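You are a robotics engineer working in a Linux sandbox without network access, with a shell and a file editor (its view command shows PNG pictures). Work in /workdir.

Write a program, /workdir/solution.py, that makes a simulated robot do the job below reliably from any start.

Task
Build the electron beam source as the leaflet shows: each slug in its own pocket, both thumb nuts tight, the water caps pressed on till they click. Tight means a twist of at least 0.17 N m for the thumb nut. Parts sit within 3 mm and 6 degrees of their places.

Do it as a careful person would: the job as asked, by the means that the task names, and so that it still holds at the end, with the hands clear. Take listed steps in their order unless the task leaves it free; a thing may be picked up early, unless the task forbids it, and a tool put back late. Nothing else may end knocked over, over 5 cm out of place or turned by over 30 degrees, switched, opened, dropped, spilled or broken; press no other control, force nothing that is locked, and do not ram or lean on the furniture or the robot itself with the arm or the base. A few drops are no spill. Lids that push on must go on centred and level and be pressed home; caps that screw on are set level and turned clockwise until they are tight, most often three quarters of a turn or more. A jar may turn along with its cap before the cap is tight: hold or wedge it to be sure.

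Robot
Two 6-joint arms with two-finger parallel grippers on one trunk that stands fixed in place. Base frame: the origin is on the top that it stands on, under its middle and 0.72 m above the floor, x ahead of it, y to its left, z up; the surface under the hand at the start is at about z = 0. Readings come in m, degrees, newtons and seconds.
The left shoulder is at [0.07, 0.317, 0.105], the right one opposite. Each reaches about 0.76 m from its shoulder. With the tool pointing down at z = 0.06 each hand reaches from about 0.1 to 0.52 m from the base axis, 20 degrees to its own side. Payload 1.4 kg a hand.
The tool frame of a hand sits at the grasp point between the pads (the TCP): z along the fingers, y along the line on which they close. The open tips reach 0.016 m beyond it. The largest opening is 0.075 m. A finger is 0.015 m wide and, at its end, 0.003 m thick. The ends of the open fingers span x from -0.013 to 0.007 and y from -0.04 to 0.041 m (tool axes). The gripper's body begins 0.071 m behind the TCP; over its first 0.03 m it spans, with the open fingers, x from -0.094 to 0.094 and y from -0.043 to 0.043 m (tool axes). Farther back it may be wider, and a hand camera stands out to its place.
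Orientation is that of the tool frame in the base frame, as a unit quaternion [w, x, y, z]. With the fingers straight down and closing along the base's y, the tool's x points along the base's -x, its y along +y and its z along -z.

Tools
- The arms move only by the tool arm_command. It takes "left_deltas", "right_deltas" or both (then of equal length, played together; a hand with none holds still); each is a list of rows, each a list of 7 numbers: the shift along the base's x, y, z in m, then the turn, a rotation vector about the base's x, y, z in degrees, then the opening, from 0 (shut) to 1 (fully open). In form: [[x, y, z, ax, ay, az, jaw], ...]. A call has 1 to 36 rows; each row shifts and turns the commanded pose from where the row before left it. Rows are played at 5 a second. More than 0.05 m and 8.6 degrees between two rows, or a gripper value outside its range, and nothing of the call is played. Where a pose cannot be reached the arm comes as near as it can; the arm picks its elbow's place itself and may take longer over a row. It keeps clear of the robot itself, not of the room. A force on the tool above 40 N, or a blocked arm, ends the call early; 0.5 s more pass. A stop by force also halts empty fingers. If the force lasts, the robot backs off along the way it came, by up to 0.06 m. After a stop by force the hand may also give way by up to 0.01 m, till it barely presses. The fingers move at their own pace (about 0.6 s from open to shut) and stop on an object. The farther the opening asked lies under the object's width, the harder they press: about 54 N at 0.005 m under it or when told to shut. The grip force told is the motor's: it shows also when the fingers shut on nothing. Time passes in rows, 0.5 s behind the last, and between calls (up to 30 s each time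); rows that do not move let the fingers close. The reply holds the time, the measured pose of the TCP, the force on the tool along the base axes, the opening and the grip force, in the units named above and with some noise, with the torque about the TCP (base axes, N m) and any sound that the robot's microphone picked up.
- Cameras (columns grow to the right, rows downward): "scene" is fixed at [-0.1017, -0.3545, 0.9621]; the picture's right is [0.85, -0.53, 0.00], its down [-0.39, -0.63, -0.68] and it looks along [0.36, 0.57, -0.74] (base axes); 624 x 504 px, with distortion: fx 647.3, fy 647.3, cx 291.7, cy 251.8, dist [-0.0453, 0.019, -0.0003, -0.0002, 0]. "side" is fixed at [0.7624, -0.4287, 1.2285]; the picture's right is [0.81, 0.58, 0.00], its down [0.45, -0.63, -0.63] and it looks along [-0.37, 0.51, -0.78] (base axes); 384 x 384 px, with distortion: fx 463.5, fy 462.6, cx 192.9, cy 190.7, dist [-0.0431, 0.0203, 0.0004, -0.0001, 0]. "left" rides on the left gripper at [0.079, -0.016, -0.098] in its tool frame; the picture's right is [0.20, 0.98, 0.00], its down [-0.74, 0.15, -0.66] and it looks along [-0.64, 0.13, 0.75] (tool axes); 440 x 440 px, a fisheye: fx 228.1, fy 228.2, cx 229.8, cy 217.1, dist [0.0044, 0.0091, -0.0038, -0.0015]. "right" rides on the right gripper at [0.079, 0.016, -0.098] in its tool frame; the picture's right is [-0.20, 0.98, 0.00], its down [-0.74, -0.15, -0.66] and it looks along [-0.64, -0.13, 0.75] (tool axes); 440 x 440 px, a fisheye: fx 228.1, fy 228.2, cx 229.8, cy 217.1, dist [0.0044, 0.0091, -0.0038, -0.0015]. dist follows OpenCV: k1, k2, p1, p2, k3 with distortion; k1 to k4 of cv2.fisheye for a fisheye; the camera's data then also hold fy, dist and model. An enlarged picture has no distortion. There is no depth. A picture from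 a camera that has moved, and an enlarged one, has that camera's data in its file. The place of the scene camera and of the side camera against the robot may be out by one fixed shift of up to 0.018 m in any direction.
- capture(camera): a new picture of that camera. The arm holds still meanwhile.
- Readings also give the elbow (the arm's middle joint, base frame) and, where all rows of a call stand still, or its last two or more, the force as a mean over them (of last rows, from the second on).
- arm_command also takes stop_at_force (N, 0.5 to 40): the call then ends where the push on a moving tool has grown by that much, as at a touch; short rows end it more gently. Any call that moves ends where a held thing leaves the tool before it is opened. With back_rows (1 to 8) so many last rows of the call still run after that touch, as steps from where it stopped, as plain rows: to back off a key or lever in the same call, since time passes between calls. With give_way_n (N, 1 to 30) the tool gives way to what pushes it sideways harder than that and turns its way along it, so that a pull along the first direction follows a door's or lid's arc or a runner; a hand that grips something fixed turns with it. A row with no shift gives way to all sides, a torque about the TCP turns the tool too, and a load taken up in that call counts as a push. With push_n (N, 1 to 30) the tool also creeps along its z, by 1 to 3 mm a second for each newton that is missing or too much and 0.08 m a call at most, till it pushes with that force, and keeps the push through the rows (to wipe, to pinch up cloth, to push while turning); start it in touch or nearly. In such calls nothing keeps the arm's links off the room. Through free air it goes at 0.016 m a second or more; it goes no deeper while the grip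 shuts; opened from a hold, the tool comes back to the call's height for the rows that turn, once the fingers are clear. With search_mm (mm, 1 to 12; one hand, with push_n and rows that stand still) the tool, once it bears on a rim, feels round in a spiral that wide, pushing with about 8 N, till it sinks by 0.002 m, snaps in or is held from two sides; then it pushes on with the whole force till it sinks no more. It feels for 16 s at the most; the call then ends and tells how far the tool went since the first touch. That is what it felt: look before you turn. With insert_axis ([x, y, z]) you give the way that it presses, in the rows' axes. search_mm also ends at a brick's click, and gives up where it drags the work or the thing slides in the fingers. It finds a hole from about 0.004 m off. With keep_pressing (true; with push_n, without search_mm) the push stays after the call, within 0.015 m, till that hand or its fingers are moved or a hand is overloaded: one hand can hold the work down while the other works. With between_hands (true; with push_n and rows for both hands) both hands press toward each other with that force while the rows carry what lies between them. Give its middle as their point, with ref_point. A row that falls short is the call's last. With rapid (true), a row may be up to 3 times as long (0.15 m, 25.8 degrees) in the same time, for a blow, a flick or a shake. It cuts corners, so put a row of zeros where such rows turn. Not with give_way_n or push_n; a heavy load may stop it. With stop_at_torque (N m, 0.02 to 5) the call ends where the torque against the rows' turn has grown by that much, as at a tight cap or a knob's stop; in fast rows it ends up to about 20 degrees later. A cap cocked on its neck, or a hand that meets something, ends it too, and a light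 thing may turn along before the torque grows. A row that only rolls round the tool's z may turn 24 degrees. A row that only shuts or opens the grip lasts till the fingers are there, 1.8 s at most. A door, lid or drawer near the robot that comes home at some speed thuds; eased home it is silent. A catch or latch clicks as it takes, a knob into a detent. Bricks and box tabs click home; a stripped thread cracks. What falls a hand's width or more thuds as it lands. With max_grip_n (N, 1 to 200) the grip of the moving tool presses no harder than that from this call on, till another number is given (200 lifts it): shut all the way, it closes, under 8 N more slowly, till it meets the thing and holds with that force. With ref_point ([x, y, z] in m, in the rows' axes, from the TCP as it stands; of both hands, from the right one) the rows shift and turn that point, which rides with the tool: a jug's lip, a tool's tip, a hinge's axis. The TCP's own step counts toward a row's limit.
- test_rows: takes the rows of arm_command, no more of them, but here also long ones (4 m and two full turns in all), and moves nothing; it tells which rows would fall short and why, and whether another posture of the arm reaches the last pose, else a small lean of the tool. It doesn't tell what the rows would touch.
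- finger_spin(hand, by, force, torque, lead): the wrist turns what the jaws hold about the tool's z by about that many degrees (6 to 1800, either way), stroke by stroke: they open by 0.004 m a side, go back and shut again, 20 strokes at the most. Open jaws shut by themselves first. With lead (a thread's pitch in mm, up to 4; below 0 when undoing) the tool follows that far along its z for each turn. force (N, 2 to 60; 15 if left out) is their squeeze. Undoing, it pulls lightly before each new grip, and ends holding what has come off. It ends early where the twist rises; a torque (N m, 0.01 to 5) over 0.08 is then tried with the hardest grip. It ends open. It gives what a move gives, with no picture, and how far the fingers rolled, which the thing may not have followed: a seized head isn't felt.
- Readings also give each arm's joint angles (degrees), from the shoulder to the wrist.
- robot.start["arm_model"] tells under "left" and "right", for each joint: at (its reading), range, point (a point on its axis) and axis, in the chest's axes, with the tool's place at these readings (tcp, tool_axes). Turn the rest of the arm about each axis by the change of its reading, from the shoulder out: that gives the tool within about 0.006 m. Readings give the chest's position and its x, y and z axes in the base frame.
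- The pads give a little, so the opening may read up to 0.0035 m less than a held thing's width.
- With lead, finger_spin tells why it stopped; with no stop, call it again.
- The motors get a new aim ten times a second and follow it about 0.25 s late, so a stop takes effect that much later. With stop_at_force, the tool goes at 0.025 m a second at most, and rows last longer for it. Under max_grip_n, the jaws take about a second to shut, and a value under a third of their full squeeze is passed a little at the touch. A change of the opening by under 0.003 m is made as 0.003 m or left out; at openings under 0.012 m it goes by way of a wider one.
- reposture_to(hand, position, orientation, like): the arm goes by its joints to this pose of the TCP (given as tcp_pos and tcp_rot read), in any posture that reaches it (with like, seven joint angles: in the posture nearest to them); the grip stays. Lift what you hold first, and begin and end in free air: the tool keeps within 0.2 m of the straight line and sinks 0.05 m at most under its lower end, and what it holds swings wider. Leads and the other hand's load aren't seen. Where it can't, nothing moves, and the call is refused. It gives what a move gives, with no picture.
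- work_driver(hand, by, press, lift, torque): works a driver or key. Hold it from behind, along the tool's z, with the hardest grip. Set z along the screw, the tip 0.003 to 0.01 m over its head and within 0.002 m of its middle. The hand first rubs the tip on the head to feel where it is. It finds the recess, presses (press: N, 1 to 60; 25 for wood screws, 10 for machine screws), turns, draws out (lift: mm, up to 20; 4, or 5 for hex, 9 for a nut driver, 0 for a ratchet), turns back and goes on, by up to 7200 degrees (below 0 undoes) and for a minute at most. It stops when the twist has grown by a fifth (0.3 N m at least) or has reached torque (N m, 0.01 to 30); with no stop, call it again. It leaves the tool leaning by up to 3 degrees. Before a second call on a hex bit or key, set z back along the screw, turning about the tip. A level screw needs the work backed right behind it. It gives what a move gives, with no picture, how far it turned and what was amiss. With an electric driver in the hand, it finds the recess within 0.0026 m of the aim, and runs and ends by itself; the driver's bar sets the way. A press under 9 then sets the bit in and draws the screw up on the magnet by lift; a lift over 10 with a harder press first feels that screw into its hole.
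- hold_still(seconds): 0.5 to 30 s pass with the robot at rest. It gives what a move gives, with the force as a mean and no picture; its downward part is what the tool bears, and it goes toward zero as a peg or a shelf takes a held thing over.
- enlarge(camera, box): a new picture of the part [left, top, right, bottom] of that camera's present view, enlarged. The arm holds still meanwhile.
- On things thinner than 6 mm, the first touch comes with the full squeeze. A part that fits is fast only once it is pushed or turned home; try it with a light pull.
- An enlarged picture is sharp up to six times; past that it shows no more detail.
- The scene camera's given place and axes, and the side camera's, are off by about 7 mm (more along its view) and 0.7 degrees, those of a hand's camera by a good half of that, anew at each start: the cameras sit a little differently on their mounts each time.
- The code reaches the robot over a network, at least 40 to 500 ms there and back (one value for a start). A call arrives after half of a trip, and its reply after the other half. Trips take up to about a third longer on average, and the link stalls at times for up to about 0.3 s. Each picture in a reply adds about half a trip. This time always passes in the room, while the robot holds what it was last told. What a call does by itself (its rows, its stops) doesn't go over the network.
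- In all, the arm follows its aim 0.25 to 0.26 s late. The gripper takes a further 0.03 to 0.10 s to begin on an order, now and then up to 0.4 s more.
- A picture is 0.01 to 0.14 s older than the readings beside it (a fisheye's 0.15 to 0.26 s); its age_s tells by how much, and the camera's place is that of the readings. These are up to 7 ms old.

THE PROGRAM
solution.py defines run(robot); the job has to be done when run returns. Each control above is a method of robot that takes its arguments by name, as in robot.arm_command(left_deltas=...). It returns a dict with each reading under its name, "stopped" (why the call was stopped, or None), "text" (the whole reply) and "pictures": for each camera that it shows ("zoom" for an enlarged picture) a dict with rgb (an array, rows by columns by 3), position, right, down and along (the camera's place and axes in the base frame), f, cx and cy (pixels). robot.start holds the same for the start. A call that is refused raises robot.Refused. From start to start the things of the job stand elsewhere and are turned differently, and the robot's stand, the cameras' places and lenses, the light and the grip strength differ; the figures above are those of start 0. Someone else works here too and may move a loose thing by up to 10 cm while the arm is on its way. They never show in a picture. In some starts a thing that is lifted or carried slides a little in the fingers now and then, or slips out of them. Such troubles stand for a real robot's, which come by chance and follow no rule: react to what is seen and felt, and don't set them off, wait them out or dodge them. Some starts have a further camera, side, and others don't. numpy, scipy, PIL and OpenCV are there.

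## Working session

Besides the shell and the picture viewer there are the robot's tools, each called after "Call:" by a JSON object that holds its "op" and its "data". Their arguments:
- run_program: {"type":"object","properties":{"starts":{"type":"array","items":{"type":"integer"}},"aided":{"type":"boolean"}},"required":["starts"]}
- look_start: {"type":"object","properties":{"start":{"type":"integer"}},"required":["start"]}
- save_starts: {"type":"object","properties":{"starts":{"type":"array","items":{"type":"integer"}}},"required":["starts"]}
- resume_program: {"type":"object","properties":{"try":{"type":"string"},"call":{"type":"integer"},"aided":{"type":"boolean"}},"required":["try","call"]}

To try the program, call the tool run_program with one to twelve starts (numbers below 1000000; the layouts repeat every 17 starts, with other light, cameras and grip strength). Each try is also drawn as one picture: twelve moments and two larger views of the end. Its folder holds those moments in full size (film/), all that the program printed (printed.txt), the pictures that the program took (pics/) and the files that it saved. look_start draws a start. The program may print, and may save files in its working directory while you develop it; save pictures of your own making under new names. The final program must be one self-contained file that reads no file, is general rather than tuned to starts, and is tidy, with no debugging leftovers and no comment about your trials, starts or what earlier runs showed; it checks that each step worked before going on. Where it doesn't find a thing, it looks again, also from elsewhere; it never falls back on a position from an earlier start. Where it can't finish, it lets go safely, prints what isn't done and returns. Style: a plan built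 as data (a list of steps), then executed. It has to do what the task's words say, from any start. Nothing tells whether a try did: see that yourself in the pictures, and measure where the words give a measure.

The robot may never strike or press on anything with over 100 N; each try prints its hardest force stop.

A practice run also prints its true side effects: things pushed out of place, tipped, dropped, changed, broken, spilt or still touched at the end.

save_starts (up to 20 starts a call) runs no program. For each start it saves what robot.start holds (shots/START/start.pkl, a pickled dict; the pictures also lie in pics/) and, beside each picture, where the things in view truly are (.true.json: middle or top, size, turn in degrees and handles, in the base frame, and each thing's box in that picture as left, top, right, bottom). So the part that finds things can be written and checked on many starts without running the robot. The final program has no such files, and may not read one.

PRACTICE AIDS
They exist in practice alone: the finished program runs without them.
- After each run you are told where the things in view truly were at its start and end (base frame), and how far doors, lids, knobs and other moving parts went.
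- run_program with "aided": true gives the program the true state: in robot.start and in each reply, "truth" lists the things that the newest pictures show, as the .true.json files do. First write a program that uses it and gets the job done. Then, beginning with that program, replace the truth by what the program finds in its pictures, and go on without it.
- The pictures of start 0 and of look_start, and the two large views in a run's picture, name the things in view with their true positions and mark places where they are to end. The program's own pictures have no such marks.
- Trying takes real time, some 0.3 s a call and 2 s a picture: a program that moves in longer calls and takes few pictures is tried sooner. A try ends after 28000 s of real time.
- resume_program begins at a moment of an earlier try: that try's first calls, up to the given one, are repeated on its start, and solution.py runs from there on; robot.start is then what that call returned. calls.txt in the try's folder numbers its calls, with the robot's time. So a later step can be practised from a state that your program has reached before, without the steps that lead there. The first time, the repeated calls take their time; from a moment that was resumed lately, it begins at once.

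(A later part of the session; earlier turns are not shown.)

```bash
cd /workdir/src; cat e_cell.py
```

```text
# ------------------------------------------------------------------------------------------- cell

CELL_HEIGHT = 8.0    # the bench is searched in cells, each a point this high over it


class Post:
    """A camera that stands in the room."""

    def __init__(self, cell, camera, lens):
        self.cell, self.camera, self.lens, self.eye = cell, camera, lens, lens[:3, 3]
        self.tiles = [np.r_[corner, corner + 1] * np.tile(camera.size / 3, 2) for corner in grid(*[np.linspace(0, 2, 9)] * 2)]

    def screens(self):
        return [arm.body() for arm in self.cell.arms] + self.cell.screens()

    def view(self, box):
        return View(self.camera.enlarge(box), self.lens, self.screens())

    def look_at(self, points, margin=5):
        return self.view(self.camera.box(self.lens, points, margin))

    def coverage(self, points):
        """Which of the points each tile would show."""
        pixels, tiles = self.camera.pixels(self.lens, points), np.array(self.tiles)[:, None]
        clear = ~np.any([screen.hides(points, self.eye) for screen in self.screens()], axis=0)
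        clear &= 3 * self.camera.f / norm(points - self.eye, axis=1) > 1.0
        return clear & ((pixels > tiles[..., :2] + 12) & (pixels < tiles[..., 2:] - 12)).all(-1)


def find_plate(camera):
    """The plate's pose in the robot's frame as a camera has it, or None."""
    whole = View(camera.enlarge(np.r_[0, 0, camera.size]), camera.reading)
    spots = grid(np.arange(100, 650, 5), np.arange(-550, 550, 5), [0])
    for turns in ([0], [-12, -6, 6, 12]):
        for _, start in best_poses(whole, PLATE, shift(), turns, spots, 4, 5, 200):
            found = fit(PLATE, start, spread(8, 8, 10, 0.7, 0.7, 2), whole)
            if found.score > 0.45:
                close = View(camera.enlarge(camera.box(camera.reading, moved(found.pose, PLATE_MARKS), 8)), camera.reading)
                found = fit(PLATE, found.pose, spread(3, 3, 5, 0.7, 0.7, 1), close)
                if found.score > 0.45:
                    return found.pose
    return None


def rests(kind, disturbed):
    """The poses in which a part may be found, each with the turn after which it looks the same."""
    falls = kind.falls() if disturbed or kind.shape is CAP else []
    if kind.repeat:
        return [(shift(), kind.repeat)] + [(pose, 360) for pose in falls]
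    return [(shift(), 0), *zip(falls, (360, 0) if kind.shape is LINER else (180,))]


def sightings(view, kinds, cells, disturbed):
    """Parts of these kinds that seem to rest in the cells, the likeliest first."""
    found = []
    for kind in kinds:
        size = norm(kind.shape.high[:2])
        pitch = 5.0 if size > 35 else 10 / 3
        spots = (cells[:, None] + grid(*[np.arange(pitch / 2 - 5, 5, pitch)] * 2, [-CELL_HEIGHT])).reshape(-1, 3)
        for rest, repeat in rests(kind, disturbed):
            turns = np.arange(0, repeat or 1, 7.5 if size > 35 else 20)
            starts = best_poses(view, kind.shape, rest, turns, spots, pitch / 2.5, 4, 50 + 50 * (size > 70))
            found += [examine(view, kind, start) for score, start in starts if score > 0.3]
    return sorted((pair for pair in found if pair[0] > 0.5), key=lambda pair: -pair[0])


def examine(view, kind, start):
    """How well a part of this kind fits near a resting pose, and that part."""
    if kind.shape in (CAP, NUT):    # the end with less to be seen on it is taken to face the camera
        start = max(kind.both_ways(start), key=lambda pose: (view.eye - pose[:3, 3]) @ pose[:3, 2])
    found = fit(kind.shape, start, spread_at(start, 3, 0.5, 0.5, 8), view)
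    colour = colour_of(view, kind, found.pose)
    if found.share < 0.4 or (kind.colours and not colour):
        return 0.0, None
    doubts = 0.1 * (1 - found.share) + 5 * max(abs(found.swell) - 0.03, 0)
    return (found.score + found.weakest) / 2 - doubts, Part(kind, slid(start, found.pose), colour)


def slid(rest, pose):
    """A resting pose, shifted and turned along the bench toward another pose."""
    return stepped(rest, step_between(rest, pose) * [1, 1, 0, 0, 0, 1])


def colour_of(view, kind, pose, but=None):
    middle, edges = Thing(kind.shape, pose).middle, view.edges_of(kind.shape, pose, but)[0]
    points = middle + 0.7 * (moved(pose, edges[:, :3]) - middle)
    return colour_among(kind.colours, *view.colour(points)) if len(points) else None


class Cell:
    """The bench, what stands on it, and the arms and cameras round it."""

    def __init__(self, robot, kit):
        self.robot, self.kit, self.parts, self.posts, self.racks = robot, Counter(kit), [], [], []
        self.plate, self.leaflet, self.surveyed, self.stand = Thing(PLATE, shift()), LEAFLET_ZONE, False, None
        self.attempt, self.shunned = None, []    # arm and tool pose: now meant, and where things went wrong
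        self.refuted, self.sounds = [], ''       # parts that were not there on a closer look; what was heard
        self.arms = [Arm(self, side) for side in ('left', 'right')]

    def other(self, arm):
        return self.arms[arm is self.arms[0]]

    def screens(self):
        """What may hide something from a camera."""
        fixed = [self.plate, Thing(TRUNK, self.stand)] + [Thing(PEDESTAL, arm.foot()) for arm in self.arms]
        return fixed + [self.leaflet] * (self.leaflet is not LEAFLET_ZONE) + self.racks + self.parts

    def obstacles(self, arm, but=None, parked=False):
        other = self.other(arm)
        fixed = [self.plate, self.leaflet, Thing(TRUNK, self.stand), Thing(PEDESTAL_ZONE, other.foot())] + self.racks
        loose = [part for part in self.parts if part not in (arm.load, but)] + [UNKNOWN_PARTS] * (not self.surveyed)
        return fixed + SURROUNDINGS + loose + [other.body(other.parking if parked else None)]

    # Getting to know the place

    def place_cameras(self):
        """Finds the plate, and by it where the robot and the room's cameras stand."""
        for name in ('scene', 'side'):
            if name in self.robot.start['pictures']:
                camera = Camera(self.robot, name)
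                plate = find_plate(camera)
                if plate is not None:
                    self.posts.append(Post(self, camera, inv(plate) @ camera.reading))
                    if self.stand is None:
                        self.stand = inv(shift(*plate[:2, 3]) @ rot('z', heading(plate[:, 0])))
        if self.stand is None:
            for arm in self.arms:
                arm.draw_in()
            raise Trouble('the base plate is not in sight')

    def calibrate(self, arm):
        """Sights the plate from postures that tell the most about the arm's errors."""
        mounted = arm.find_mount()
        count, stations = int(arm.look_at_plate()), arm.stations(6000)
        distances = norm(arm.frames(stations)[3][:, :3, 3], axis=1)
        stations = stations[(arm.in_view(stations, PLATE_MARKS).mean(1) > 0.6) & (distances < distances.min() + 300)]
        for _ in range(14):
            if count >= 6 and mounted:
                return
            k = arm.visit(stations, arm.doubt(stations) - 0.01 * norm(stations - arm.joints, axis=1))
            stations = stations[norm(stations - stations[k], axis=1) > 15]
            mounted = mounted or arm.find_mount()
            count += arm.look_at_plate()
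        raise Trouble(f'the {arm.side} hand camera does not make out the plate and the fingers')

    def find_leaflet(self, arm):
        """Until it is found, the arms keep off all places where it might stand."""
        marks = moved(shift(220), [on_leaflet(y, up) for y, up in grid(np.arange(-250, 251, 50), [0, 100, 200])])
        spots, stations = grid(np.arange(150, 420, 4), np.arange(-380, 380, 5), [0]), arm.stations()
        for _ in range(2):
            if self.leaflet is LEAFLET_ZONE:
                k = arm.visit(stations, arm.in_view(stations, marks).mean(1) - 0.001 * norm(stations - arm.joints, axis=1))
                view = arm.look_at(marks[arm.in_view(stations[k], marks)], 20)
                start = best_poses(view, LEAFLET, shift(), np.arange(-24, 25, 3), spots, 3, 1, 150)[0][1]
                found = fit(LEAFLET, start, spread(6, 6, 2, 0.5, 0.5, 2), view)
                if found.score > 0.6 and found.share > 0.5:
                    self.leaflet = Thing(LEAFLET, shift(*found.pose[:2, 3]) @ rot('z', heading(found.pose[:, 0])))
                stations = stations[norm(stations - stations[k], axis=1) > 40]

    def park(self, arm):
        """Folds an arm away, toward its own side as far as there is room."""
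        if arm.parking is None:
            swing, out = grid(np.arange(-20, 61, 10), [160, 200, 240]).T
            stations = posture(swing if arm.side == 'left' else -swing, out, 150, -5, 0, 0)
            arm.parking = stations[arm.visit(stations, swing - out / 4)]
        elif not arm.parked:
            arm.travel(arm.parking)

    def call(self, arm):
        """Makes room for an arm."""
        self.park(self.other(arm))
        return arm

    # Finding the parts

    def missing(self):
        return self.kit - Counter(part.name for part in self.parts)

    def detect(self, viewer, box, cells, least):
        """Adds the missing parts that show in a picture; tells which of the cells it showed."""
        view = viewer.view(box)
        shown = view.sees(cells) & (view.f / norm(cells - view.eye, axis=1) > 0.9)
        if shown.any():
            busy = cells[shown][view.busy(cells[shown])]
            kinds = [kind for kind in KINDS.values() if any(name.endswith(kind.name) for name in self.missing())]
            kinds = [RACK_OF_POLES if kind.shape is POLE and not self.racks else kind for kind in kinds]
            for _, part in sightings(view, kinds, busy, self.surveyed) if len(busy) else []:
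                if part.name in self.missing() and self.may_be(part):
                    score, part = examine(viewer.look_at(part.corners), part.kind, part.pose)
                    if score > least and part.name in self.missing():
                        self.add(part)
        pixels = view.project(cells)
        return shown & ((pixels > 25) & (pixels < view.size - 25)).all(1)

    def may_be(self, part):
        """Whether there is room for a part where it seems to be, and it was not looked for there in vain."""
        skin = moved(part.pose, part.points)
        points, slack = np.vstack([skin, part.middle + 0.6 * (skin - part.middle)]), np.repeat([-4.0, 0.0], len(skin))
        return (all(thing.gaps(points, slack, 5).min() > 0 for thing in self.screens())
                and all(other.name != part.name or norm(other.middle - part.middle) > 6 for other in self.refuted))

    def add(self, part):
        if part.kind is RACK_OF_POLES:
            self.racks.append(Thing(RACK, part.pose))
            self.parts += [Part(KINDS[part.name], part.pose @ slot, None) for slot in RACK_SLOTS]
        else:
            part.ends_known &= bool(part.kind.repeat) or part.shape is LINER or not self.surveyed
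            self.parts.append(part)

    def lose(self, part):
        """Notes that a part is not where it was thought to be."""
        self.parts.remove(part)
        self.refuted.append(part)

    def search(self, names):
        """Looks over the bench till none of the named parts is missing, beginning where they were lost."""
        cells = grid(np.arange(*BENCH[0], 10), np.arange(*BENCH[1], 10), [CELL_HEIGHT])
        cells[PLATE.distance(cells) < 0, 2] += 12 * self.surveyed
        cells = cells[(PLATE.distance(cells) > 3) & (self.leaflet.gaps(cells, np.zeros(len(cells)), 9) > 3)]
        odds = np.ones(len(cells))
        for part in [part for part in self.refuted if part.name in names][-1:]:
            odds += 100 * (norm(cells[:, :2] - part.middle[:2], axis=1) < 125)
        for arm, box in [(arm, box) for arm in self.arms for box in arm.tiles if not arm.parked]:
            if set(names) & set(self.missing()):
                odds = np.where(self.detect(arm, box, cells, 0.68), 0.05 * odds, odds)
        for turn in range(40):
            if not set(names) & set(self.missing()):
                return
            least = 0.67 - 0.003 * turn
            options = [(shown @ odds, post, box, shown) for post in self.posts for shown, box in zip(post.coverage(cells), post.tiles)]
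            merit, post, box, shown = max(options, key=lambda option: option[0], default=(0, None, None, None))
            if merit > 0.04 * odds.sum():
                odds = np.where(self.detect(post, box, cells, least) | shown, 0.05 * odds, odds)
            else:
                arm, meant = self.go_and_see(cells, odds)
                shown = np.any([self.detect(arm, box, cells, least) for box in arm.tiles], axis=0)
                odds = odds * np.where(shown, 0.05, np.where(meant, 0.4, 1))
        self.refuted = []

    def go_and_see(self, cells, odds):
        """Takes a hand camera to where it sees the most of what is still open."""
        def seen(arm, joints, points):
            eyes = (arm.frames(joints)[3] @ arm.mount)[..., None, :3, 3]
            return arm.in_view(joints, points) & (norm(points - eyes, axis=-1) < 450)

        options = []
        for arm in self.arms:
            stations = arm.stations(900)
            stations = stations[arm.clearance(stations, self.obstacles(arm, parked=True), floor=FLOOR) > 22]
            merits = seen(arm, stations, cells[::7]) @ odds[::7] * (1 - 0.001 * norm(stations - arm.joints, axis=1))
            options.append((merits.max(), arm, stations, merits))
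        _, arm, stations, merits = max(options, key=lambda option: option[0])
        return arm, seen(arm, stations[self.call(arm).visit(stations, merits)], cells)

    def go_close(self, part, merit=lambda eyes: 0.0):
        """Takes a hand camera to where it has a clear, close view of a part."""
        options = []
        for arm in self.arms:
            stations = arm.stations(6000)
            stations = stations[arm.in_view(stations, [part.middle])[:, 0] & (norm(stations - arm.joints, axis=1) > 25)]
            eyes = (arm.frames(stations)[3] @ arm.mount)[:, :3, 3]
            merits = merit(eyes) - norm(eyes - part.middle, axis=1) - 0.1 * norm(stations - arm.joints, axis=1)
            best = np.argsort(-merits)[:60]
            best = best[arm.clearance(stations[best], self.obstacles(arm, parked=True), floor=FLOOR) > 22] if len(best) else best
            for k in best:
                merits[k] -= 300 * any(screen.hides(part.middle[None], eyes[k])[0] for screen in self.screens() if screen is not part)
            options += [(merits[best].max(), arm, stations[best], merits[best])] if len(best) else []
        if not options:
            raise Trouble(f'no hand can get a view of the {part.name}')
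        _, arm, stations, merits = max(options, key=lambda option: option[0])
        self.call(arm).visit(stations, merits)
        return arm

    def shows(self, arm, part):
        """Whether a hand camera sees a part about where it was; if so, notes where exactly."""
        view = arm.look_at(part.corners, 14)
        found = arm.sight(view, part, spread_at(part.pose, 4, 0.25, 0.3, 6), 0.6, tries=6)
        there = found.weakest > 0.45 and found.share > 0.3 and colour_of(view, part.kind, found.pose, part) == part.colour
        part.pose = found.pose if there else part.pose
        return there

    def confirm(self, arm, part):
        """Makes sure that a part is still there; if it does not show, it is looked at from elsewhere."""
        if self.shows(arm, part):
            return
        arm.rise_clear()
        if self.shows(self.go_close(part), part):
            raise Trouble(f'the {part.name} does not show well from over it')
        self.lose(part)
        raise Trouble(f'the {part.name} is not where it was')

    def tell_ends(self, part):
        """Finds which way round a part is, by a close look at one of its ends."""
        arm = self.go_close(part, lambda eyes: -1000 * (np.abs(unit(eyes - part.middle) @ part.pose[:3, 2]) < 0.5))
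        view = arm.look_at(part.corners, 14)
        fits = [(fit(part.shape, pose, spread_at(pose, 4, 1.5, 0.5, 6), view, part, 4), pose) for pose in part.kind.both_ways(part.pose)]
        found, rest = max(fits, key=lambda pair: pair[0].evidence)
        part.pose = slid(rest, found.pose) if found.weakest > 0.45 else part.pose
        self.confirm(arm, part)
        part.ends_known = found.weakest > 0.45
        if not part.ends_known:
            raise Trouble(f'the ends of the {part.name} cannot be told apart')
```

```bash
cd /workdir/src; cat f_route.py g_skills.py
```

```text
# ----------------------------------------------------------------------------------------- routes

Leg = namedtuple('Leg', 'cost part arm hold start end final')
LEAN = 14.0         # a part that is being turned over may be let go leaning by this much
HOPELESS = 240.0    # a grip that costs more is not tried


def from_above(place, tips, spins, pitches):
    """Poses of the tool over a place, pitched either way, with the fingertips so high."""
    spins, pitches = grid(spins, np.unique(np.outer([1, -1], pitches))).T
    heights = tips + 5 * np.cos(np.radians(pitches)) + 6 * np.abs(np.sin(np.radians(pitches)))
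    return shift(*place[:2], heights) @ rot('z', spins) @ rot('y', pitches) @ DOWN @ shift(z=-11)


@lru_cache(maxsize=None)
def holds(kind):
    """Poses of the tool in the frame of a part that it holds."""
    poses = [from_above([kind.grip_x, 0], kind.tips, kind.spins, [0, 10, 20, 30, 38, 45])]
    if not kind.repeat:    # a round part may lie on its side or stand on its head
        pitches = np.outer([1, -1], [52, 58, 68, 79, 90, 102, 115, 127]).ravel()
        poses.append(shift(z=kind.shape.middle[2] + 1) @ rot('y', pitches) @ DOWN @ shift(z=-12.8))
        poses.append(inv(kind.falls()[1]) @ from_above([0, 0], max(kind.shape.high[2] - 16, 1.5), (0,), [38, 45]))
    if kind.shape is POLE:    # lying flat, it is taken by its edges where these are parallel
        for flat in kind.falls()[1:]:
            poses.append(inv(flat) @ from_above(moved(flat, [(-33, 0, 33)])[0], 1.2, (0, 180), [0, 15, 30, 35, 40]))
    return np.vstack(poses)


def twins(kind, pose):
    """The poses in which a part looks the same as in this one."""
    return pose @ rot('z', np.arange(0, 360, kind.repeat or 15))


def rate(arm, part, poses, grips, lift=None, steepest=None):
    """For each grip: the cost of taking a part at the best of the poses, and that pose.

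    With a lift, it is the cost of leaving the part there, coming from so high.
    """
    tools, taking = poses[:, None] @ grips, lift is None
    steepest = steepest or (61 if Thing(part.shape, poses[0]).middle[2] > 30 else 50)
    lifts = arm.headroom(tools) if taking else lift
    low, high = arm.joints_for(tools), arm.joints_for(shift(z=lifts) @ tools)
    room, slant = np.minimum(arm.leeway(low), arm.leeway(high)), np.degrees(np.arccos(-tools[..., 2, 2].clip(-1, 1)))
    lean = np.degrees(np.arccos(poses[:, 2, 2].clip(-1, 1)))[:, None]
    costs = np.where((room > 1.5) & (slant < steepest) & (np.abs(tools[..., 2, 1]) < 0.25),
                     0.15 * slant + (slant - 39).clip(0) * (tools[..., 2, 3] < 35) + 50 * np.abs(tools[..., 2, 1])
                     + (10 - room).clip(0) + 20 * (room < 2.5) + np.abs(low[..., 4:]).sum(-1) / 60
                     + (low[..., 2] - 130).clip(0) / 2 + lean - lean.min() + 15 * taking * (lifts < LIFT), np.inf)
    for who, tool in arm.cell.shunned:
        near, askew = norm((tools - tool)[..., :3, 3], axis=-1) < 15, norm((tools - tool)[..., :3, :3], axis=(-1, -2))
        costs += (who is arm) * near * (6 * (askew < 0.5) + 12 * (askew < 0.15))
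    things, spans = arm.cell.obstacles(arm, part, parked=True), np.array([part.kind.span(grip) for grip in grips])
    for joints, wider, swell, least, penalty, growth in (
            (low, 6, 1.1, 0.3, 40, 12), (high, 6, 1.0, 4.0, 20, 6), (low, 18 if taking else 8, 1.5, -0.4, 8, 0)):
        for span in set(spans):
            left = (costs < HOPELESS) & (spans == span)
            if left.any():
                short = least - arm.clearance(joints[left], things, span + wider, swell=swell, cap=6)
                costs[left] += (short > 0) * (penalty + growth * short ** 2)
    return np.where(costs < HOPELESS, costs, np.inf).min(0), poses[costs.argmin(0)]


def berths(cell, part):
    """Poses in which a part can be left on free bench, within easy reach of either arm or of both."""
    spots = grid(np.arange(BENCH[0][0] + 40, BENCH[0][1], 15), np.arange(BENCH[1][0] + 30, BENCH[1][1] - 30, 15), [6])
    radii, things = np.full(len(spots), norm(part.shape.high - part.shape.middle)), cell.obstacles(cell.arms[0], part)[:-1]
    room = np.min([thing.gaps(spots, radii, 60) for thing in things + [Thing(PEDESTAL_ZONE, cell.arms[0].foot())]], axis=0)
    local = [moved(inv(arm.foot()), spots) for arm in cell.arms]
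    strain = [np.abs(norm(points[:, :2], axis=1) - 320) + (60 - points[:, 0]).clip(0) for points in local]
    chosen = {k for effort in (*strain, np.maximum(*strain))
              for k in best_cells(np.where(room > 15, room - 0.4 * effort, -np.inf), spots, 90, 3)}
    ways = [rot('z', turn) for turn in range(0, part.kind.repeat or 1, 30)]
    for rest in part.kind.falls() if tilt(part.pose) > 30 else []:
        if rest[2, :3] @ part.pose[2, :3] > -0.5 if part.kind.repeat else tilt(rest) < 135:
            ways += [rot('z', turn) @ rest for turn in range(0, 360, 30 if part.kind.repeat else 45)]
    return [shift(*spots[k, :2]) @ way for k in sorted(chosen) for way in ways]


def landings(part, berth):
    """The poses in which the part may be let go so that it comes to rest at the berth."""
    poses = twins(part.kind, berth)
    if part.kind.repeat or tilt(part.pose) < tilt(berth) + 30:
        return poses
    lean = LEAN + 90 - part.kind.lies
    return np.vstack([poses] + [part.kind.grounded(poses @ rot('y', way * lean)) for way in (1, -1)])


def shortest_way(lengths):
    """Nodes from 0 to 1; empty if they are not joined."""
    _, before = dijkstra(lengths.T, indices=1, return_predecessors=True)
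    way = [0]
    while before[way[-1]] >= 0:
        way.append(int(before[way[-1]]))
    return way if way[-1] == 1 else []


def first_leg(cell, part, step, relay):
    """The first leg of the best route to the step's seat: straight there, or by way of berths.

    A part that is in a hand already sets out in the grip that it has.
    """
    stops = berths(cell, part) if relay else []
    holder = next((arm for arm in cell.arms if arm.load is part), None)
    grips = np.vstack([[inv(holder.held)], holds(part.kind)]) if holder else holds(part.kind)
    takes, gives = np.full((2, 2, len(stops) + 2, len(grips)), np.inf)
    starts, ends = np.zeros((2, *takes.shape, 4, 4))
    for a, arm in enumerate(cell.arms):
        if not holder:
            takes[a, 0], starts[a, 0] = rate(arm, part, twins(part.kind, part.pose), grips)
        takes[a, 0, 0] = 0 if arm is holder else takes[a, 0, 0]
        gives[a, 1], ends[a, 1] = rate(arm, part, twins(part.kind, step.seat), grips, step.lift, step.slant)
        for k, berth in enumerate(stops, 2):
            takes[a, k], starts[a, k] = rate(arm, part, twins(part.kind, berth), grips)
            gives[a, k], ends[a, k] = rate(arm, part, landings(part, berth), grips, LIFT)
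    legs = (takes[:, :, None] + gives[:, None] + 15).transpose(1, 2, 0, 3)
    way = shortest_way(legs.min((2, 3)))
    if not way:
        return None
    a, h = np.unravel_index(legs[0, way[1]].argmin(), legs.shape[2:])
    return Leg(sum(legs[i, j].min() for i, j in zip(way, way[1:])), part, cell.arms[a], grips[h],
               starts[a, 0, h], ends[a, way[1], h], way[1] == 1)


def choose_leg(cell, parts, step):
    for relay in (False, True):
        legs = [leg for leg in (first_leg(cell, part, step, relay) for part in parts) if leg]
        if legs and (relay or min(leg.cost for leg in legs) < 48):
            return min(legs, key=lambda leg: leg.cost)
    raise Impasse(f'no way is found to bring the {step.part} to its place')


# ----------------------------------------------------------------------------------------- skills

def widest_opening(arm, part, tool, wider):
    """The first of the openings at which the fingers stay clear of the part's neighbours."""
    joints, things = arm.joints_for(tool)[None], arm.cell.obstacles(arm, part)
    widths = part.kind.span(inv(part.pose) @ tool) + np.array(wider)
    gaps = np.nan_to_num([arm.clearance(joints, things, width, cap=6)[0] for width in widths])
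    return next(width for width, gap in zip(widths, gaps) if gap > min(1.5, max(gaps) - 0.2))


def take(leg):
    """Looks at the part from close by, grips it and lifts it."""
    arm, part, cell = leg.arm, leg.part, leg.arm.cell
    arm.jaw, lift = part.kind.span(leg.hold) + 30, float(arm.headroom(leg.start @ leg.hold))
    arm.travel(arm.joints_for(shift(z=lift) @ leg.start @ leg.hold))
    part.pose = leg.start
    cell.confirm(arm, part)
    if norm(part.pose[:2, 3] - leg.start[:2, 3]) > 10:
        raise Trouble(f'the {part.name} has been moved')
    arm.jaw = widest_opening(arm, part, part.pose @ leg.hold, (22, 18, 14, 10, 8, 6))
    above = shift(z=(part.corners[:, 2].max() - (part.pose @ leg.hold)[2, 3] + FINGERTIP + 5).clip(10, min(lift, 30)))
    arm.insist(arm.reach(above @ part.pose @ leg.hold, rest=2))
    cell.confirm(arm, part)
    grip = part.pose @ leg.hold
    arm.settle(above @ grip, 0.8)
    arm.insist(arm.reach(grip, 5.0, stop_at_force=14))
    arm.settle(grip, 0.6)
    arm.set_jaw(0)
    if not arm.spans(part.kind.span(leg.hold)):
        if arm.width < 3:
            cell.lose(part)
        raise Trouble(f'the fingers close to {arm.width:.0f} mm, so they do not have the {part.name}')
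    arm.load, arm.held, part.seated = part, inv(arm.tool) @ part.pose, False
    arm.held[1, 3] = inv(leg.hold)[1, 3]
    arm.insist(arm.rise(lift, 12))


def inspect_load(arm):
    """Measures how the part sits in the fingers."""
    part = arm.load
    view = arm.look_at(moved(arm.tool @ arm.held, part.shape.corners), 14)
    axes = np.kron(np.eye(2), arm.held[:3, :3])
    free = 0.5 if part.shape is not CROSS else 4
    fits = []
    for doubt in (1, 3, 6):
        prior = axes.T @ spread(doubt, 0.4, doubt, 0.7, 3 * doubt, 1 + free) @ axes
        fits.append(fit(part.shape, part.pose, prior, view, part, tries=1 + doubt))
        if fits[-1].score > 0.7:
            break
    found = max(fits, key=lambda option: option.score)
    if found.score < 0.55:
        raise Trouble(f'the {part.name} does not show in the fingers')
    arm.held, part.pose = inv(arm.tool) @ found.pose, found.pose


def line_up(arm, pose, sight):
    """Brings the held part to a pose in free air."""
    if sight:
        arm.look_at_plate()
    before = arm.held
    inspect_load(arm)
    slip = step_between(before, arm.held)
    if norm(slip[:3]) > 7 or norm(slip[3:]) > 9:
        raise Trouble(f'the {arm.load.name} has slid in the fingers')
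    arm.settle(pose @ inv(arm.held))


def gap_under(arm, pose):
    return (arm.tool @ arm.held)[2, 3] - pose[2, 3]


def lower(arm, pose):
    """Lowers the held part toward a pose till it bears; tells how far above that it came to rest.

    The joints' friction can pass for a touch, so it goes on for as long as the part gets lower.
    """
    gaps = [np.inf]
    while len(gaps) < 6:
        arrived = arm.reach(shift(z=-3) @ pose @ inv(arm.held), 4.0, rest=2, stop_at_force=8)
        arm.mind_load()
        gaps.append(gap_under(arm, pose))
        if arrived or gaps[-1] < 1.5 or gaps[-1] > gaps[-2] - 1:
            break
    return gaps[-1]


def feel_in(arm, pose):
    """Feels round for the hole with a part that bears on a rim, and pushes it in."""
    arm.send([], 5, push_n=10, search_mm=4, insert_axis=[0, 0, -1])
    arm.aim = arm.reading
    arm.mind_load()
    return gap_under(arm, pose)


def let_go(arm, lift):
    """Opens the fingers round the part and draws the hand up."""
    part = arm.load
    part.pose = arm.tool @ arm.held
    arm.slide(step_between(arm.aim, arm.reading) * [0, 0, 1, 0, 0, 0], rest=0)
    arm.load = None
    arm.set_jaw(widest_opening(arm, part, arm.tool, (10, 8, 6)))
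    arm.insist(arm.rise(lift))


def set_down(arm, pose):
    """Leaves the held part on the bench."""
    part = arm.load
    arm.travel(arm.joints_for(shift(z=LIFT) @ pose @ inv(arm.held)))
    line_up(arm, shift(z=8) @ pose, sight=False)
    lower(arm, shift(z=-1) @ pose)
    let_go(arm, LIFT)
    part.pose = part.kind.settled(pose)
    arm.cell.confirm(arm, part)


def near_seat(part, step, within):
    return part.name == step.part and norm(part.middle[:2] - step.seat[:2, 3]) < within


def look_in_seat(cell, step):
    """Takes up a part again that was lost over its seat, if it has come to rest there."""
    for lost in [part for part in cell.refuted[-1:] if near_seat(part, step, 25)]:
        part = Part(lost.kind, step.seat, lost.colour)
        if locate(cell.go_close(part), part, step.seat):
            cell.parts.append(part)


def candidates(cell, step):
    """The parts that would do for a step; one that is in a hand or amiss in the seat comes first."""
    held = [arm.load for arm in cell.arms if arm.load]
    if not held and step.part in cell.missing():
        look_in_seat(cell, step)
        cell.search([step.part])
    loose = [part for part in cell.parts if part.name == step.part and not part.seated]
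    parts = held or [part for part in loose if near_seat(part, step, 12)] or loose
    if not parts:
        raise Impasse(f'no {step.part} is found')
    for part in parts:
        if not part.ends_known:
            cell.tell_ends(part)
    return parts


def fetch(cell, step):
    """Gets a part into a hand that can bring it to the step's seat, by way of berths if need be."""
    for _ in range(5):
        leg = choose_leg(cell, candidates(cell, step), step)
        if not leg.arm.load:
            cell.attempt = cell.call(leg.arm), leg.start @ leg.hold
            take(leg)
        cell.attempt = leg.arm, leg.end @ leg.hold
        if leg.final:
            return leg.arm, leg.part, leg.end
        set_down(leg.arm, leg.end)
    raise Trouble(f'the {step.part} gets no nearer to its place')


def insert(arm, step, seat):
    """Lines the held part up just over where it can first touch, and lowers it in."""
    arm.travel(arm.joints_for(shift(z=step.lift) @ seat @ inv(arm.held)))
    for height in (step.depth + 4, step.depth + 2):
        line_up(arm, shift(z=height) @ seat, sight=True)
    gap = lower(arm, seat)
    if gap > step.proud + 2.5:
        gap = feel_in(arm, seat)
    if not -6 < gap < step.proud + 2.5:
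        raise Trouble(f'the {arm.load.name} stops at {gap:+.0f} mm from its seat')


def locate(arm, part, seat):
    """Measures how a part sits at its seat, and tells whether it shows there."""
    part.pose = seat
    arm.look_at_plate()
    view = arm.look_at(moved(seat, part.shape.corners * [1, 1, 1.3]), 14)
    fits = []
    for doubt in (1, 3):
        fits.append(fit(part.shape, seat, spread_at(seat, 1.2 * doubt, 2 * doubt, 2 * doubt, 2 * doubt), view, part, 1 + doubt))
        if fits[-1].score > 0.75:
            break
    found = max(fits, key=lambda option: option.score)
    part.pose = found.pose if found.score > 0.55 else seat
    return found.score > 0.55


def misfit(part, seat):
    """How far a part is from its seat, in mm and in degrees."""
    turn = untwist(inv(seat) @ part.pose)[3:]
    return norm(part.middle - moved(seat, [part.shape.middle])[0]), norm(turn if part.kind.repeat else turn[:2])


def verify(arm, part, seat):
    """Checks that a part sits at its seat; if it seems not to, it is looked at again from elsewhere."""
    for again in (False, True):
        shows = locate(arm.cell.go_close(part) if again else arm, part, seat)
        off, askew = misfit(part, seat)
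        part.seated = shows and off < 2.4 and askew < 4.7
        if part.seated:
            part.pose = seat
            return
    if not shows:
        arm.cell.lose(part)
        raise Trouble(f'the {part.name} does not show at its place')
    raise Trouble(f'the {part.name} sits {off:.0f} mm and {askew:.0f} degrees off')


def place(cell, step):
    """Puts a part in its place."""
    arm, part, seat = fetch(cell, step)
    insert(arm, step, seat)
    let_go(arm, step.lift)
    verify(arm, part, seat)


def press_on(cell, step):
    """Sets a cap on its nipple and pushes harder, bit by bit, till it clicks."""
    arm, part, seat = fetch(cell, step)
    cell.sounds = ''
    insert(arm, step, seat)
    for _ in range(14):
        if 'snap' in cell.sounds or arm.push > 33 or gap_under(arm, seat) < -7.5 or not arm.slide(np.r_[0, 0, -2.5, 0, 0, 0], rest=2):
            break
    let_go(arm, step.lift)
    if 'snap' not in cell.sounds:
        part.pose = seat
        raise Trouble(f'the {part.name} does not click')
    verify(arm, part, seat)


def nut_grips(seat, turns, heights):
    """Poses of the tool over a nut, turned clockwise by the turns."""
    return shift(z=5 + FINGERTIP + heights) @ seat @ rot('z', -turns) @ DOWN


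def free_stroke(arm, part, seat):
    """The turns, in steps of a row, through which a hand can swing round a nut."""
    turns = np.arange(-360, 361, 12)
    joints = arm.joints_for(nut_grips(seat, turns, 0))
    free = (arm.leeway(joints) > 4) & (arm.leeway(arm.joints_for(nut_grips(seat, turns, 30))) > 2)
    if free.any():
        free[free] = arm.clearance(joints[free], arm.cell.obstacles(arm, part, True), 40, swell=1.1, cap=6) > 0.5
    return max((run[free[np.searchsorted(turns, run)]] for run in np.split(turns, np.flatnonzero(np.diff(free)) + 1)), key=len)[:19]


def pull_tight(arm, grips, idle):
    """Turns on step by step, and tells whether the twist has got well over what is asked."""
    readings, twists, k = arm.reading_for(grips), [0.0], 0
    while k + 3 < len(readings):
        stride = 1 if max(twists[-3:]) > 0.6 * TIGHT else 3
        arm.slide(step_between(readings[k], readings[k + stride]), rest=2)
        twists.append(arm.torque - idle)
        k += stride
        if min(twists[-2:]) > 1.8 * TIGHT or twists[-1] > 2.4 * TIGHT or (np.array(twists) > 1.45 * TIGHT).sum() > 5:
            return True
    return False


def tighten(cell, step):
    """Runs a nut down its stud stroke by stroke, feeling for the twist near the end, and pulls it tight."""
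    seat = step.seat
    part = min(cell.parts, key=lambda part: norm(part.pose[:3, 3] - seat[:3, 3]) + 1000 * (part.name != step.part))
    arm, stroke = max(((arm, free_stroke(arm, part, seat)) for arm in cell.arms), key=lambda pair: len(pair[1]))
    if len(stroke) < 5:
        raise Trouble('there is no room to turn the nut')
    cell.call(arm).jaw = part.kind.width + 12
    arm.travel(arm.joints_for(nut_grips(seat, stroke[0], 30)))
    if not locate(arm, part, part.pose) or norm(part.pose[:2, 3] - seat[:2, 3]) > 4:
        raise Trouble('the nut does not show on its stud')
    height, torques = part.pose[2, 3] - seat[2, 3], [0.05]
    arm.settle(nut_grips(seat, stroke[0], 20), 0.8)
    arm.insist(arm.reach(nut_grips(seat, stroke[0], max(height, 0)), 5.0, stop_at_force=14))

    def turned():
        return stroke.mean() + heading((inv(nut_grips(seat, stroke.mean(), 0)) @ arm.tool)[:, 0])

    while height > -3:
        part.pose = shift(z=max(height, 0)) @ seat
        arm.settle(nut_grips(part.pose, stroke[0], 0), 1.0)
        arm.set_jaw(0)
        if not arm.spans(part.kind.width):
            raise Trouble(f'the fingers close to {arm.width:.0f} mm, so they do not have the nut')
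        if height > 1.3 and torques[-1] < np.median(torques) + 0.7 * TIGHT:
            arm.trace(nut_grips(part.pose, stroke, -THREAD * (stroke - stroke[0]) / 360)[:-1])
            torques.append(arm.torque)
        elif pull_tight(arm, nut_grips(part.pose, np.arange(turned(), stroke[-1], 3.0), 0), np.median(torques[:6])):
            break
        height -= THREAD * (turned() - stroke[0]) / 360
        arm.set_jaw(part.kind.width + 12)
        back = np.linspace(turned(), stroke[0], 2 + int(abs(turned() - stroke[0]) / 18))
        arm.insist(arm.trace(nut_grips(seat, back, max(height, 0))))
    else:
        raise Trouble('the nut does not get tight')
    arm.set_jaw(part.kind.width + 12)
    arm.insist(arm.rise(25))
    verify(arm, part, seat)
```

```bash
cd /workdir/src; cat h_plan.py i_run.py; cat ../dev/dbg.py ../dev/x7.py ../dev/x10.py ../dev/mk.py
```

```text
# ------------------------------------------------------------------------------------------- plan

@dataclass(frozen=True, eq=False)
class Step:
    skill: Callable
    part: str
    seat: np.ndarray       # the part's pose when the step is done
    depth: float = 0.0     # how far it goes down from where it can first touch
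    proud: float = 0.0     # how much of that is left when it has merely been set on
    slant: float = 35.0    # how far the hand may lean meanwhile

    @property
    def lift(self):
        return max(self.depth + 15, LIFT - self.seat[2, 3])

    def __str__(self):
        x, y = self.seat[:2, 3]
        return f'{self.skill.__name__.replace("_", " ")} the {self.part} at x {x:.0f}, y {y:.0f} mm on the plate'


SLUG_POCKETS = {'green': (1, 1), 'yellow': (1, -1), 'white': (-1, -1), 'orange': (-1, 1)}
PLAN = [
    *[Step(place, 'liner', shift(*POCKETS[pocket], 43.1), 8.6) for pocket in SLUG_POCKETS.values()],
    *[Step(place, f'{colour} slug', shift(*POCKETS[pocket], 47), 13.3) for colour, pocket in SLUG_POCKETS.items()],
    Step(place, 'cross', shift(15, 0, 42), 18.3),
    *[Step(place, 'pole piece', shift(*slot, 12), 14.5) for slot in SLOTS.values()],
    *[Step(place, 'insulator', shift(*stud, 12), 44) for stud in STUDS.values()],
    Step(place, 'emitter', shift(-93, 0, 30) @ rot('z', 90), 26),
    *[step for stud in STUDS.values() for step in (Step(place, 'nut', shift(*stud, 50.1), 6, slant=12),
                                                   Step(tighten, 'nut', shift(*stud, 44)))],
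    Step(press_on, 'blue cap', shift(*NIPPLES[1], 39.8), 17.2, proud=4, slant=60),
    Step(press_on, 'red cap', shift(*NIPPLES[-1], 39.8), 17.2, proud=4, slant=60)]
KIT = [step.part for step in PLAN if step.skill is not tighten]


# ---------------------------------------------------------------------------------- carrying it out

def survey(cell):
    """Finds the plate, the arms' errors, the leaflet and the parts."""
    if cell.stand is None:
        cell.place_cameras()
    for arm in cell.arms:
        if arm.parking is None:
            cell.calibrate(arm)
            cell.find_leaflet(arm)
            cell.park(arm)
    cell.search(cell.kit)
    cell.surveyed = True


def get_clear(arm):
    """Gets a hand up and clear after a trouble, and notes if it has lost its load."""
    if arm.load and not arm.holds_load():
        arm.load.pose = arm.tool @ arm.held
        arm.cell.lose(arm.load)
        arm.load = None
    if not arm.load and arm.width < 60:
        arm.set_jaw(arm.width + 8)
    arm.rise_clear()


def recover(cell):
    """Finds out after a trouble what the hands still hold, and how."""
    for arm in cell.arms if cell.stand is not None else []:
        get_clear(arm)
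        if arm.load:
            inspect_load(arm)


def persist(cell, action, *arguments, tries=14):
    """Tries an action till it works, each time from where things then are; tells whether it did."""
    used = 0
    while used < tries:
        cell.attempt = None
        try:
            if used:
                recover(cell)
            action(cell, *arguments)
            return True
        except (Trouble, ValueError, cell.robot.Refused) as trouble:
            print(f'Trouble: {trouble}')
            cell.shunned += [cell.attempt] if cell.attempt else []
            used += getattr(trouble, 'weight', 1)
    return False


def wind_up(cell, arm):
    """Leaves on the bench what a hand still holds, and folds the arm away."""
    get_clear(arm)
    if arm.load:
        grip = inv(arm.held)[None]
        options = [rate(arm, arm.load, landings(arm.load, berth), grip, LIFT) for berth in berths(cell, arm.load)]
        set_down(arm, min(options, key=lambda option: option[0][0])[1][0])
    cell.park(arm)


def release(cell, arm):
    """Lowers a held part straight down till it bears, and lets go of it."""
    if arm.load:
        arm.slide(np.r_[0, 0, -moved(arm.tool, arm.load_points())[:, 2].min() - 3, 0, 0, 0], 4.0, stop_at_force=10)
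        let_go(arm, LIFT)


def run(robot):
    cell, to_do = Cell(robot, KIT), list(PLAN)
    if persist(cell, survey, tries=4):
        while to_do and persist(cell, to_do[0].skill, to_do[0]):
            print(f'Done: {to_do.pop(0)}')
    for arm in cell.arms if cell.stand is not None else []:
        if not persist(cell, wind_up, arm, tries=3):
            persist(cell, release, arm, tries=2)
    for step in to_do:
        print(f'Not done: {step}')
import pickle, time, sys, traceback
np.set_printoptions(linewidth=200,suppress=True,precision=1)
LOG=[]; LOGF=open('log.txt','w'); T0=time.process_time(); STATE={'n':0,'truth':None,'time':0}
def log(*a): print(f'[{STATE["n"]} t{STATE["time"]:.0f}]',*a,file=LOGF,flush=True)
KEYS=('stopped','text','time','truth','pictures')
class Spy:
    def __init__(s,r): s.r=r; s.start=r.start; s.Refused=r.Refused
    def __getattr__(s,name):
        def call(**k):
            out=getattr(s.r,name)(**k); STATE['n']+=1
            if out.get('truth'): STATE['truth']=out['truth']
            STATE['time']=out.get('time',STATE['time'])
            if out.get('stopped'): log('STOP',name,out['stopped'][:110])
            extra={k:v for k,v in out.items() if k not in KEYS and not k.startswith(('left','right','chest','enlarged','head','stop'))}
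            if name!='enlarge' and (extra or any(w in out['text'].lower() for w in('sound','heard','click','thud','crack','short'))): log('TEXT',extra,' | '.join(l for l in out['text'].split('\n') if not l.startswith(('left_','right_','left joints','right joints','chest','time','stopped')))[:300])
            return out
        return call
_fit=fit
SHAPES={id(v):k for k,v in list(globals().items()) if isinstance(v,Shape)}
def fit(shape,start,prior,v,but=None,tries=2):
    f=_fit(shape,start,prior,v,but,tries); who=sys._getframe(1).f_code.co_name
    if who in('examine','sight'): who=sys._getframe(2).f_code.co_name
    if who=='shows': who='confirm'
    if who!='sightings':
        name=SHAPES.get(id(shape),'?')
        log(' fit',who,name,f'{f.score:.2f} w{f.weakest:.2f} sh{f.share:.2f} e{f.evidence:.0f}',step_between(start,f.pose),'at',f.pose[:3,3])
        LOG.append(dict(n=STATE['n'],who=who,shape=name,start=start,prior=prior,pose=f.pose,score=f.score,jpg=cv2.imencode('.png',v.rgb)[1],f=v.f,cx=v.centre[0]+.4,cy=v.centre[1]+.4,camera=v.camera,truth=STATE['truth'],
            screens=[('balls',s.middles,s.radii) if isinstance(s,Balls) else (SHAPES.get(id(s.shape),'hand'),s.pose) for s in v.screens if s is not but],arm=getattr(v,'arm',None)))
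    return f
_view=Arm.view
def view(self,box):
    v=_view(self,box); v.arm=dict(side=self.side,width=self.width,joints=self.joints,tool=self.tool,errors=self.errors,mount=self.mount,stand=self.cell.stand); return v
Arm.view=view
def traced(f):
    def g(*a,**k):
        log(f.__name__); return f(*a,**k)
    return g
_choose=choose_leg
def choose_leg(cell,parts,step):
    l=_choose(cell,parts,step); log('LEG',step.part,l.arm.side,'cost',round(l.cost),'hold',round(np.degrees(np.arccos(-l.hold[2,2]))),'from',l.start[:3,3],'to',l.end[:3,3],'j',l.arm.joints_for(l.start@l.hold).round(),l.arm.joints_for(l.end@l.hold).round()); return l
_print=print
def print(*a,**k):
    if 'file' not in k: log('PRINT',*a)
    if not str(a[0]).startswith('Done'): _print(*a,**k)
def finish():
    _print('cpu',round(time.process_time()-T0),'calls',STATE['n']); pickle.dump(LOG,open('d.pkl','wb'))
def save_state(cell,tag):
    A=[{k:v for k,v in vars(a).items() if k not in('cell','robot','camera','load','reply')}|{'load':cell.parts.index(a.load) if a.load else None,'reply':{k:v for k,v in a.reply.items() if k!='pictures'}} for a in cell.arms]
    S=dict(arms=A,stand=cell.stand,posts=[(p.camera.name,p.lens) for p in cell.posts],racks=[r.pose for r in cell.racks],leaflet=cell.leaflet.pose,parts=[(p.kind.name,p.pose,p.name,p.seated,p.ends_known) for p in cell.parts],n=STATE['n'],start=STATE['start'])
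    pickle.dump(S,open(f'state_{STATE["n"]}.pkl','wb')); log('STATE',tag,STATE['n'])
def load_state(robot,path):
    S=pickle.load(open(path,'rb')); r=Spy(robot); r.start=STATE['start']=S['start']; STATE['n']=S['n']; cell=Cell(r,KIT)
    cell.stand=S['stand']; cell.posts=[Post(cell,Camera(r,n),l) for n,l in S['posts']]; cell.racks=[Thing(RACK,p) for p in S['racks']]; cell.leaflet=Thing(LEAFLET,S['leaflet']); cell.surveyed=True
    for k,pose,name,seated,known in S['parts']:
        p=Part(KINDS[k],pose,name.split()[0] if len(KINDS[k].colours)>1 else (KINDS[k].colours or [None])[0]); p.seated,p.ends_known=seated,known; cell.parts.append(p)
    for a,d in zip(cell.arms,S['arms']):
        vars(a).update(d); a.load=None if d['load'] is None else cell.parts[d['load']]
    return cell
def begin(robot):
    STATE['start']={k:v for k,v in robot.start.items() if k!='truth'}; cell=Cell(Spy(robot),KIT); persist(cell,survey,tries=4); print('missing',dict(cell.missing()),'leaflet',untwist(cell.leaflet.pose)); return cell
def tr(name): return [(t['centre'],t['yaw'],t['tilt']) for t in STATE['truth'] or [] if name in t['name']]

def wrap(name,after):
    f=globals()[name]
    def g(*a,**k):
        out=f(*a,**k); log(name.upper(),*after(out,*a)); return out
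    globals()[name]=g
wrap('lower',lambda o,arm,*a:(arm.load.name,round(o,1),arm.push))
wrap('feel_in',lambda o,arm,*a:(arm.load.name,round(o,1)))
wrap('locate',lambda o,arm,part,seat:(part.name,o,untwist(inv(seat)@part.pose)))
wrap('take',lambda o,leg:(leg.part.name,round(leg.arm.width,1),leg.arm.reply[leg.arm.side+'_grasp_force']))
_send=Arm.send
def send(self,*a,**k):
    out=_send(self,*a,**k); who=[sys._getframe(i).f_code.co_name for i in (1,2)]
    if who[1]=='pull_tight': STATE.setdefault('tw',[]).append(self.torque)
    if who[1]=='press_on': log('PUSH',self.push,round(gap_under(self,shift(z=39.8)),1),round(self.width,1),self.reply.get('heard'))
    if who==['trace','tighten'] and self.jaw==0: log('STROKE',self.torque,round(self.width,1),self.tool[:3,3])
    return out
Arm.send=send
wrap('pull_tight',lambda o,arm,g,idle:(o,idle,STATE.pop('tw',None),round(arm.width,1),tr('nut')))
_recover=recover
def recover(cell):
    for arm in cell.arms:
        if arm.load and not arm.holds_load(): print('LOST',arm.load.name,(arm.tool@arm.held)[:3,3]); STATE['lost']=arm.load.kind.name.split()[0]
    cell.surveyed and save_state(cell,'recover'); _recover(cell)

def proceed(cell,k0):
    try:
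        for k in range(k0,len(PLAN)):
            save_state(cell,k)
            if not persist(cell,PLAN[k].skill,PLAN[k]): print('gave up at',k,PLAN[k]); break
        else: print('all done')
        for arm in cell.arms:
            if not persist(cell,wind_up,arm,tries=3): persist(cell,release,arm,tries=2)
    finally: finish()
def run(robot): proceed(begin(robot),0)
import glob,re
_take=take; DROPS={}
def take(leg):
    _take(leg); arm=leg.arm; name=leg.part.kind.name
    if DROPS.get(name):
        want=DROPS[name].pop(0); things=arm.cell.obstacles(arm); P=arm.tool@arm.held; mid=Thing(leg.part.shape,P).middle; best=None
        for a in sorted(np.arange(-want,want+1,5),key=lambda a:-abs(a)):
            for up in (0,25,50):
                T=shift(z=up)@arm.tool@shift(z=11)@rot('y',a)@shift(z=-11); j=arm.joints_for(T)
                if best is None and arm.leeway(j)>2 and arm.clearance(j[None],things)[0]>12: best=j,a,up
        arm.travel(best[0]); arm.set_jaw(arm.width+25); robot=arm.robot; robot.hold_still(seconds=2); arm.view(arm.tiles[0])
        print('DROPPED',leg.part.name,best[1:],(arm.tool@arm.held)[:3,3],[(np.round(np.array(c)*1000),y,t) for c,y,t in tr(TN.get(name,name)) if t>5]); raise Trouble('test drop')
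TN={'pole piece':'pole'}
def first_state(run): return f'/workdir/runs/{run}/state_'+str(min(int(re.search(r'state_(\d+)',f)[1]) for f in glob.glob(f'/workdir/runs/{run}/state_*')))+'.pkl'
def run(robot):
    DROPS.update({'liner':[0,60,90],'slug':[60,60,30],'insulator':[60,30],'nut':[70,90],'cap':[0,30],'pole piece':[0,10],'cross':[10],'emitter':[10]})
    proceed(begin(robot),0)
import sys,glob,os
os.chdir(os.path.dirname(os.path.abspath(__file__)))
src=''.join(open(f).read() for f in sorted(glob.glob('../src/[a-z]_*.py')))
open('core.py','w').write(src)
if len(sys.argv)>1:
    open('../solution.py','w').write(src+''.join('\n\n'+open(a).read() for a in sys.argv[1:] if a!='final'))
```

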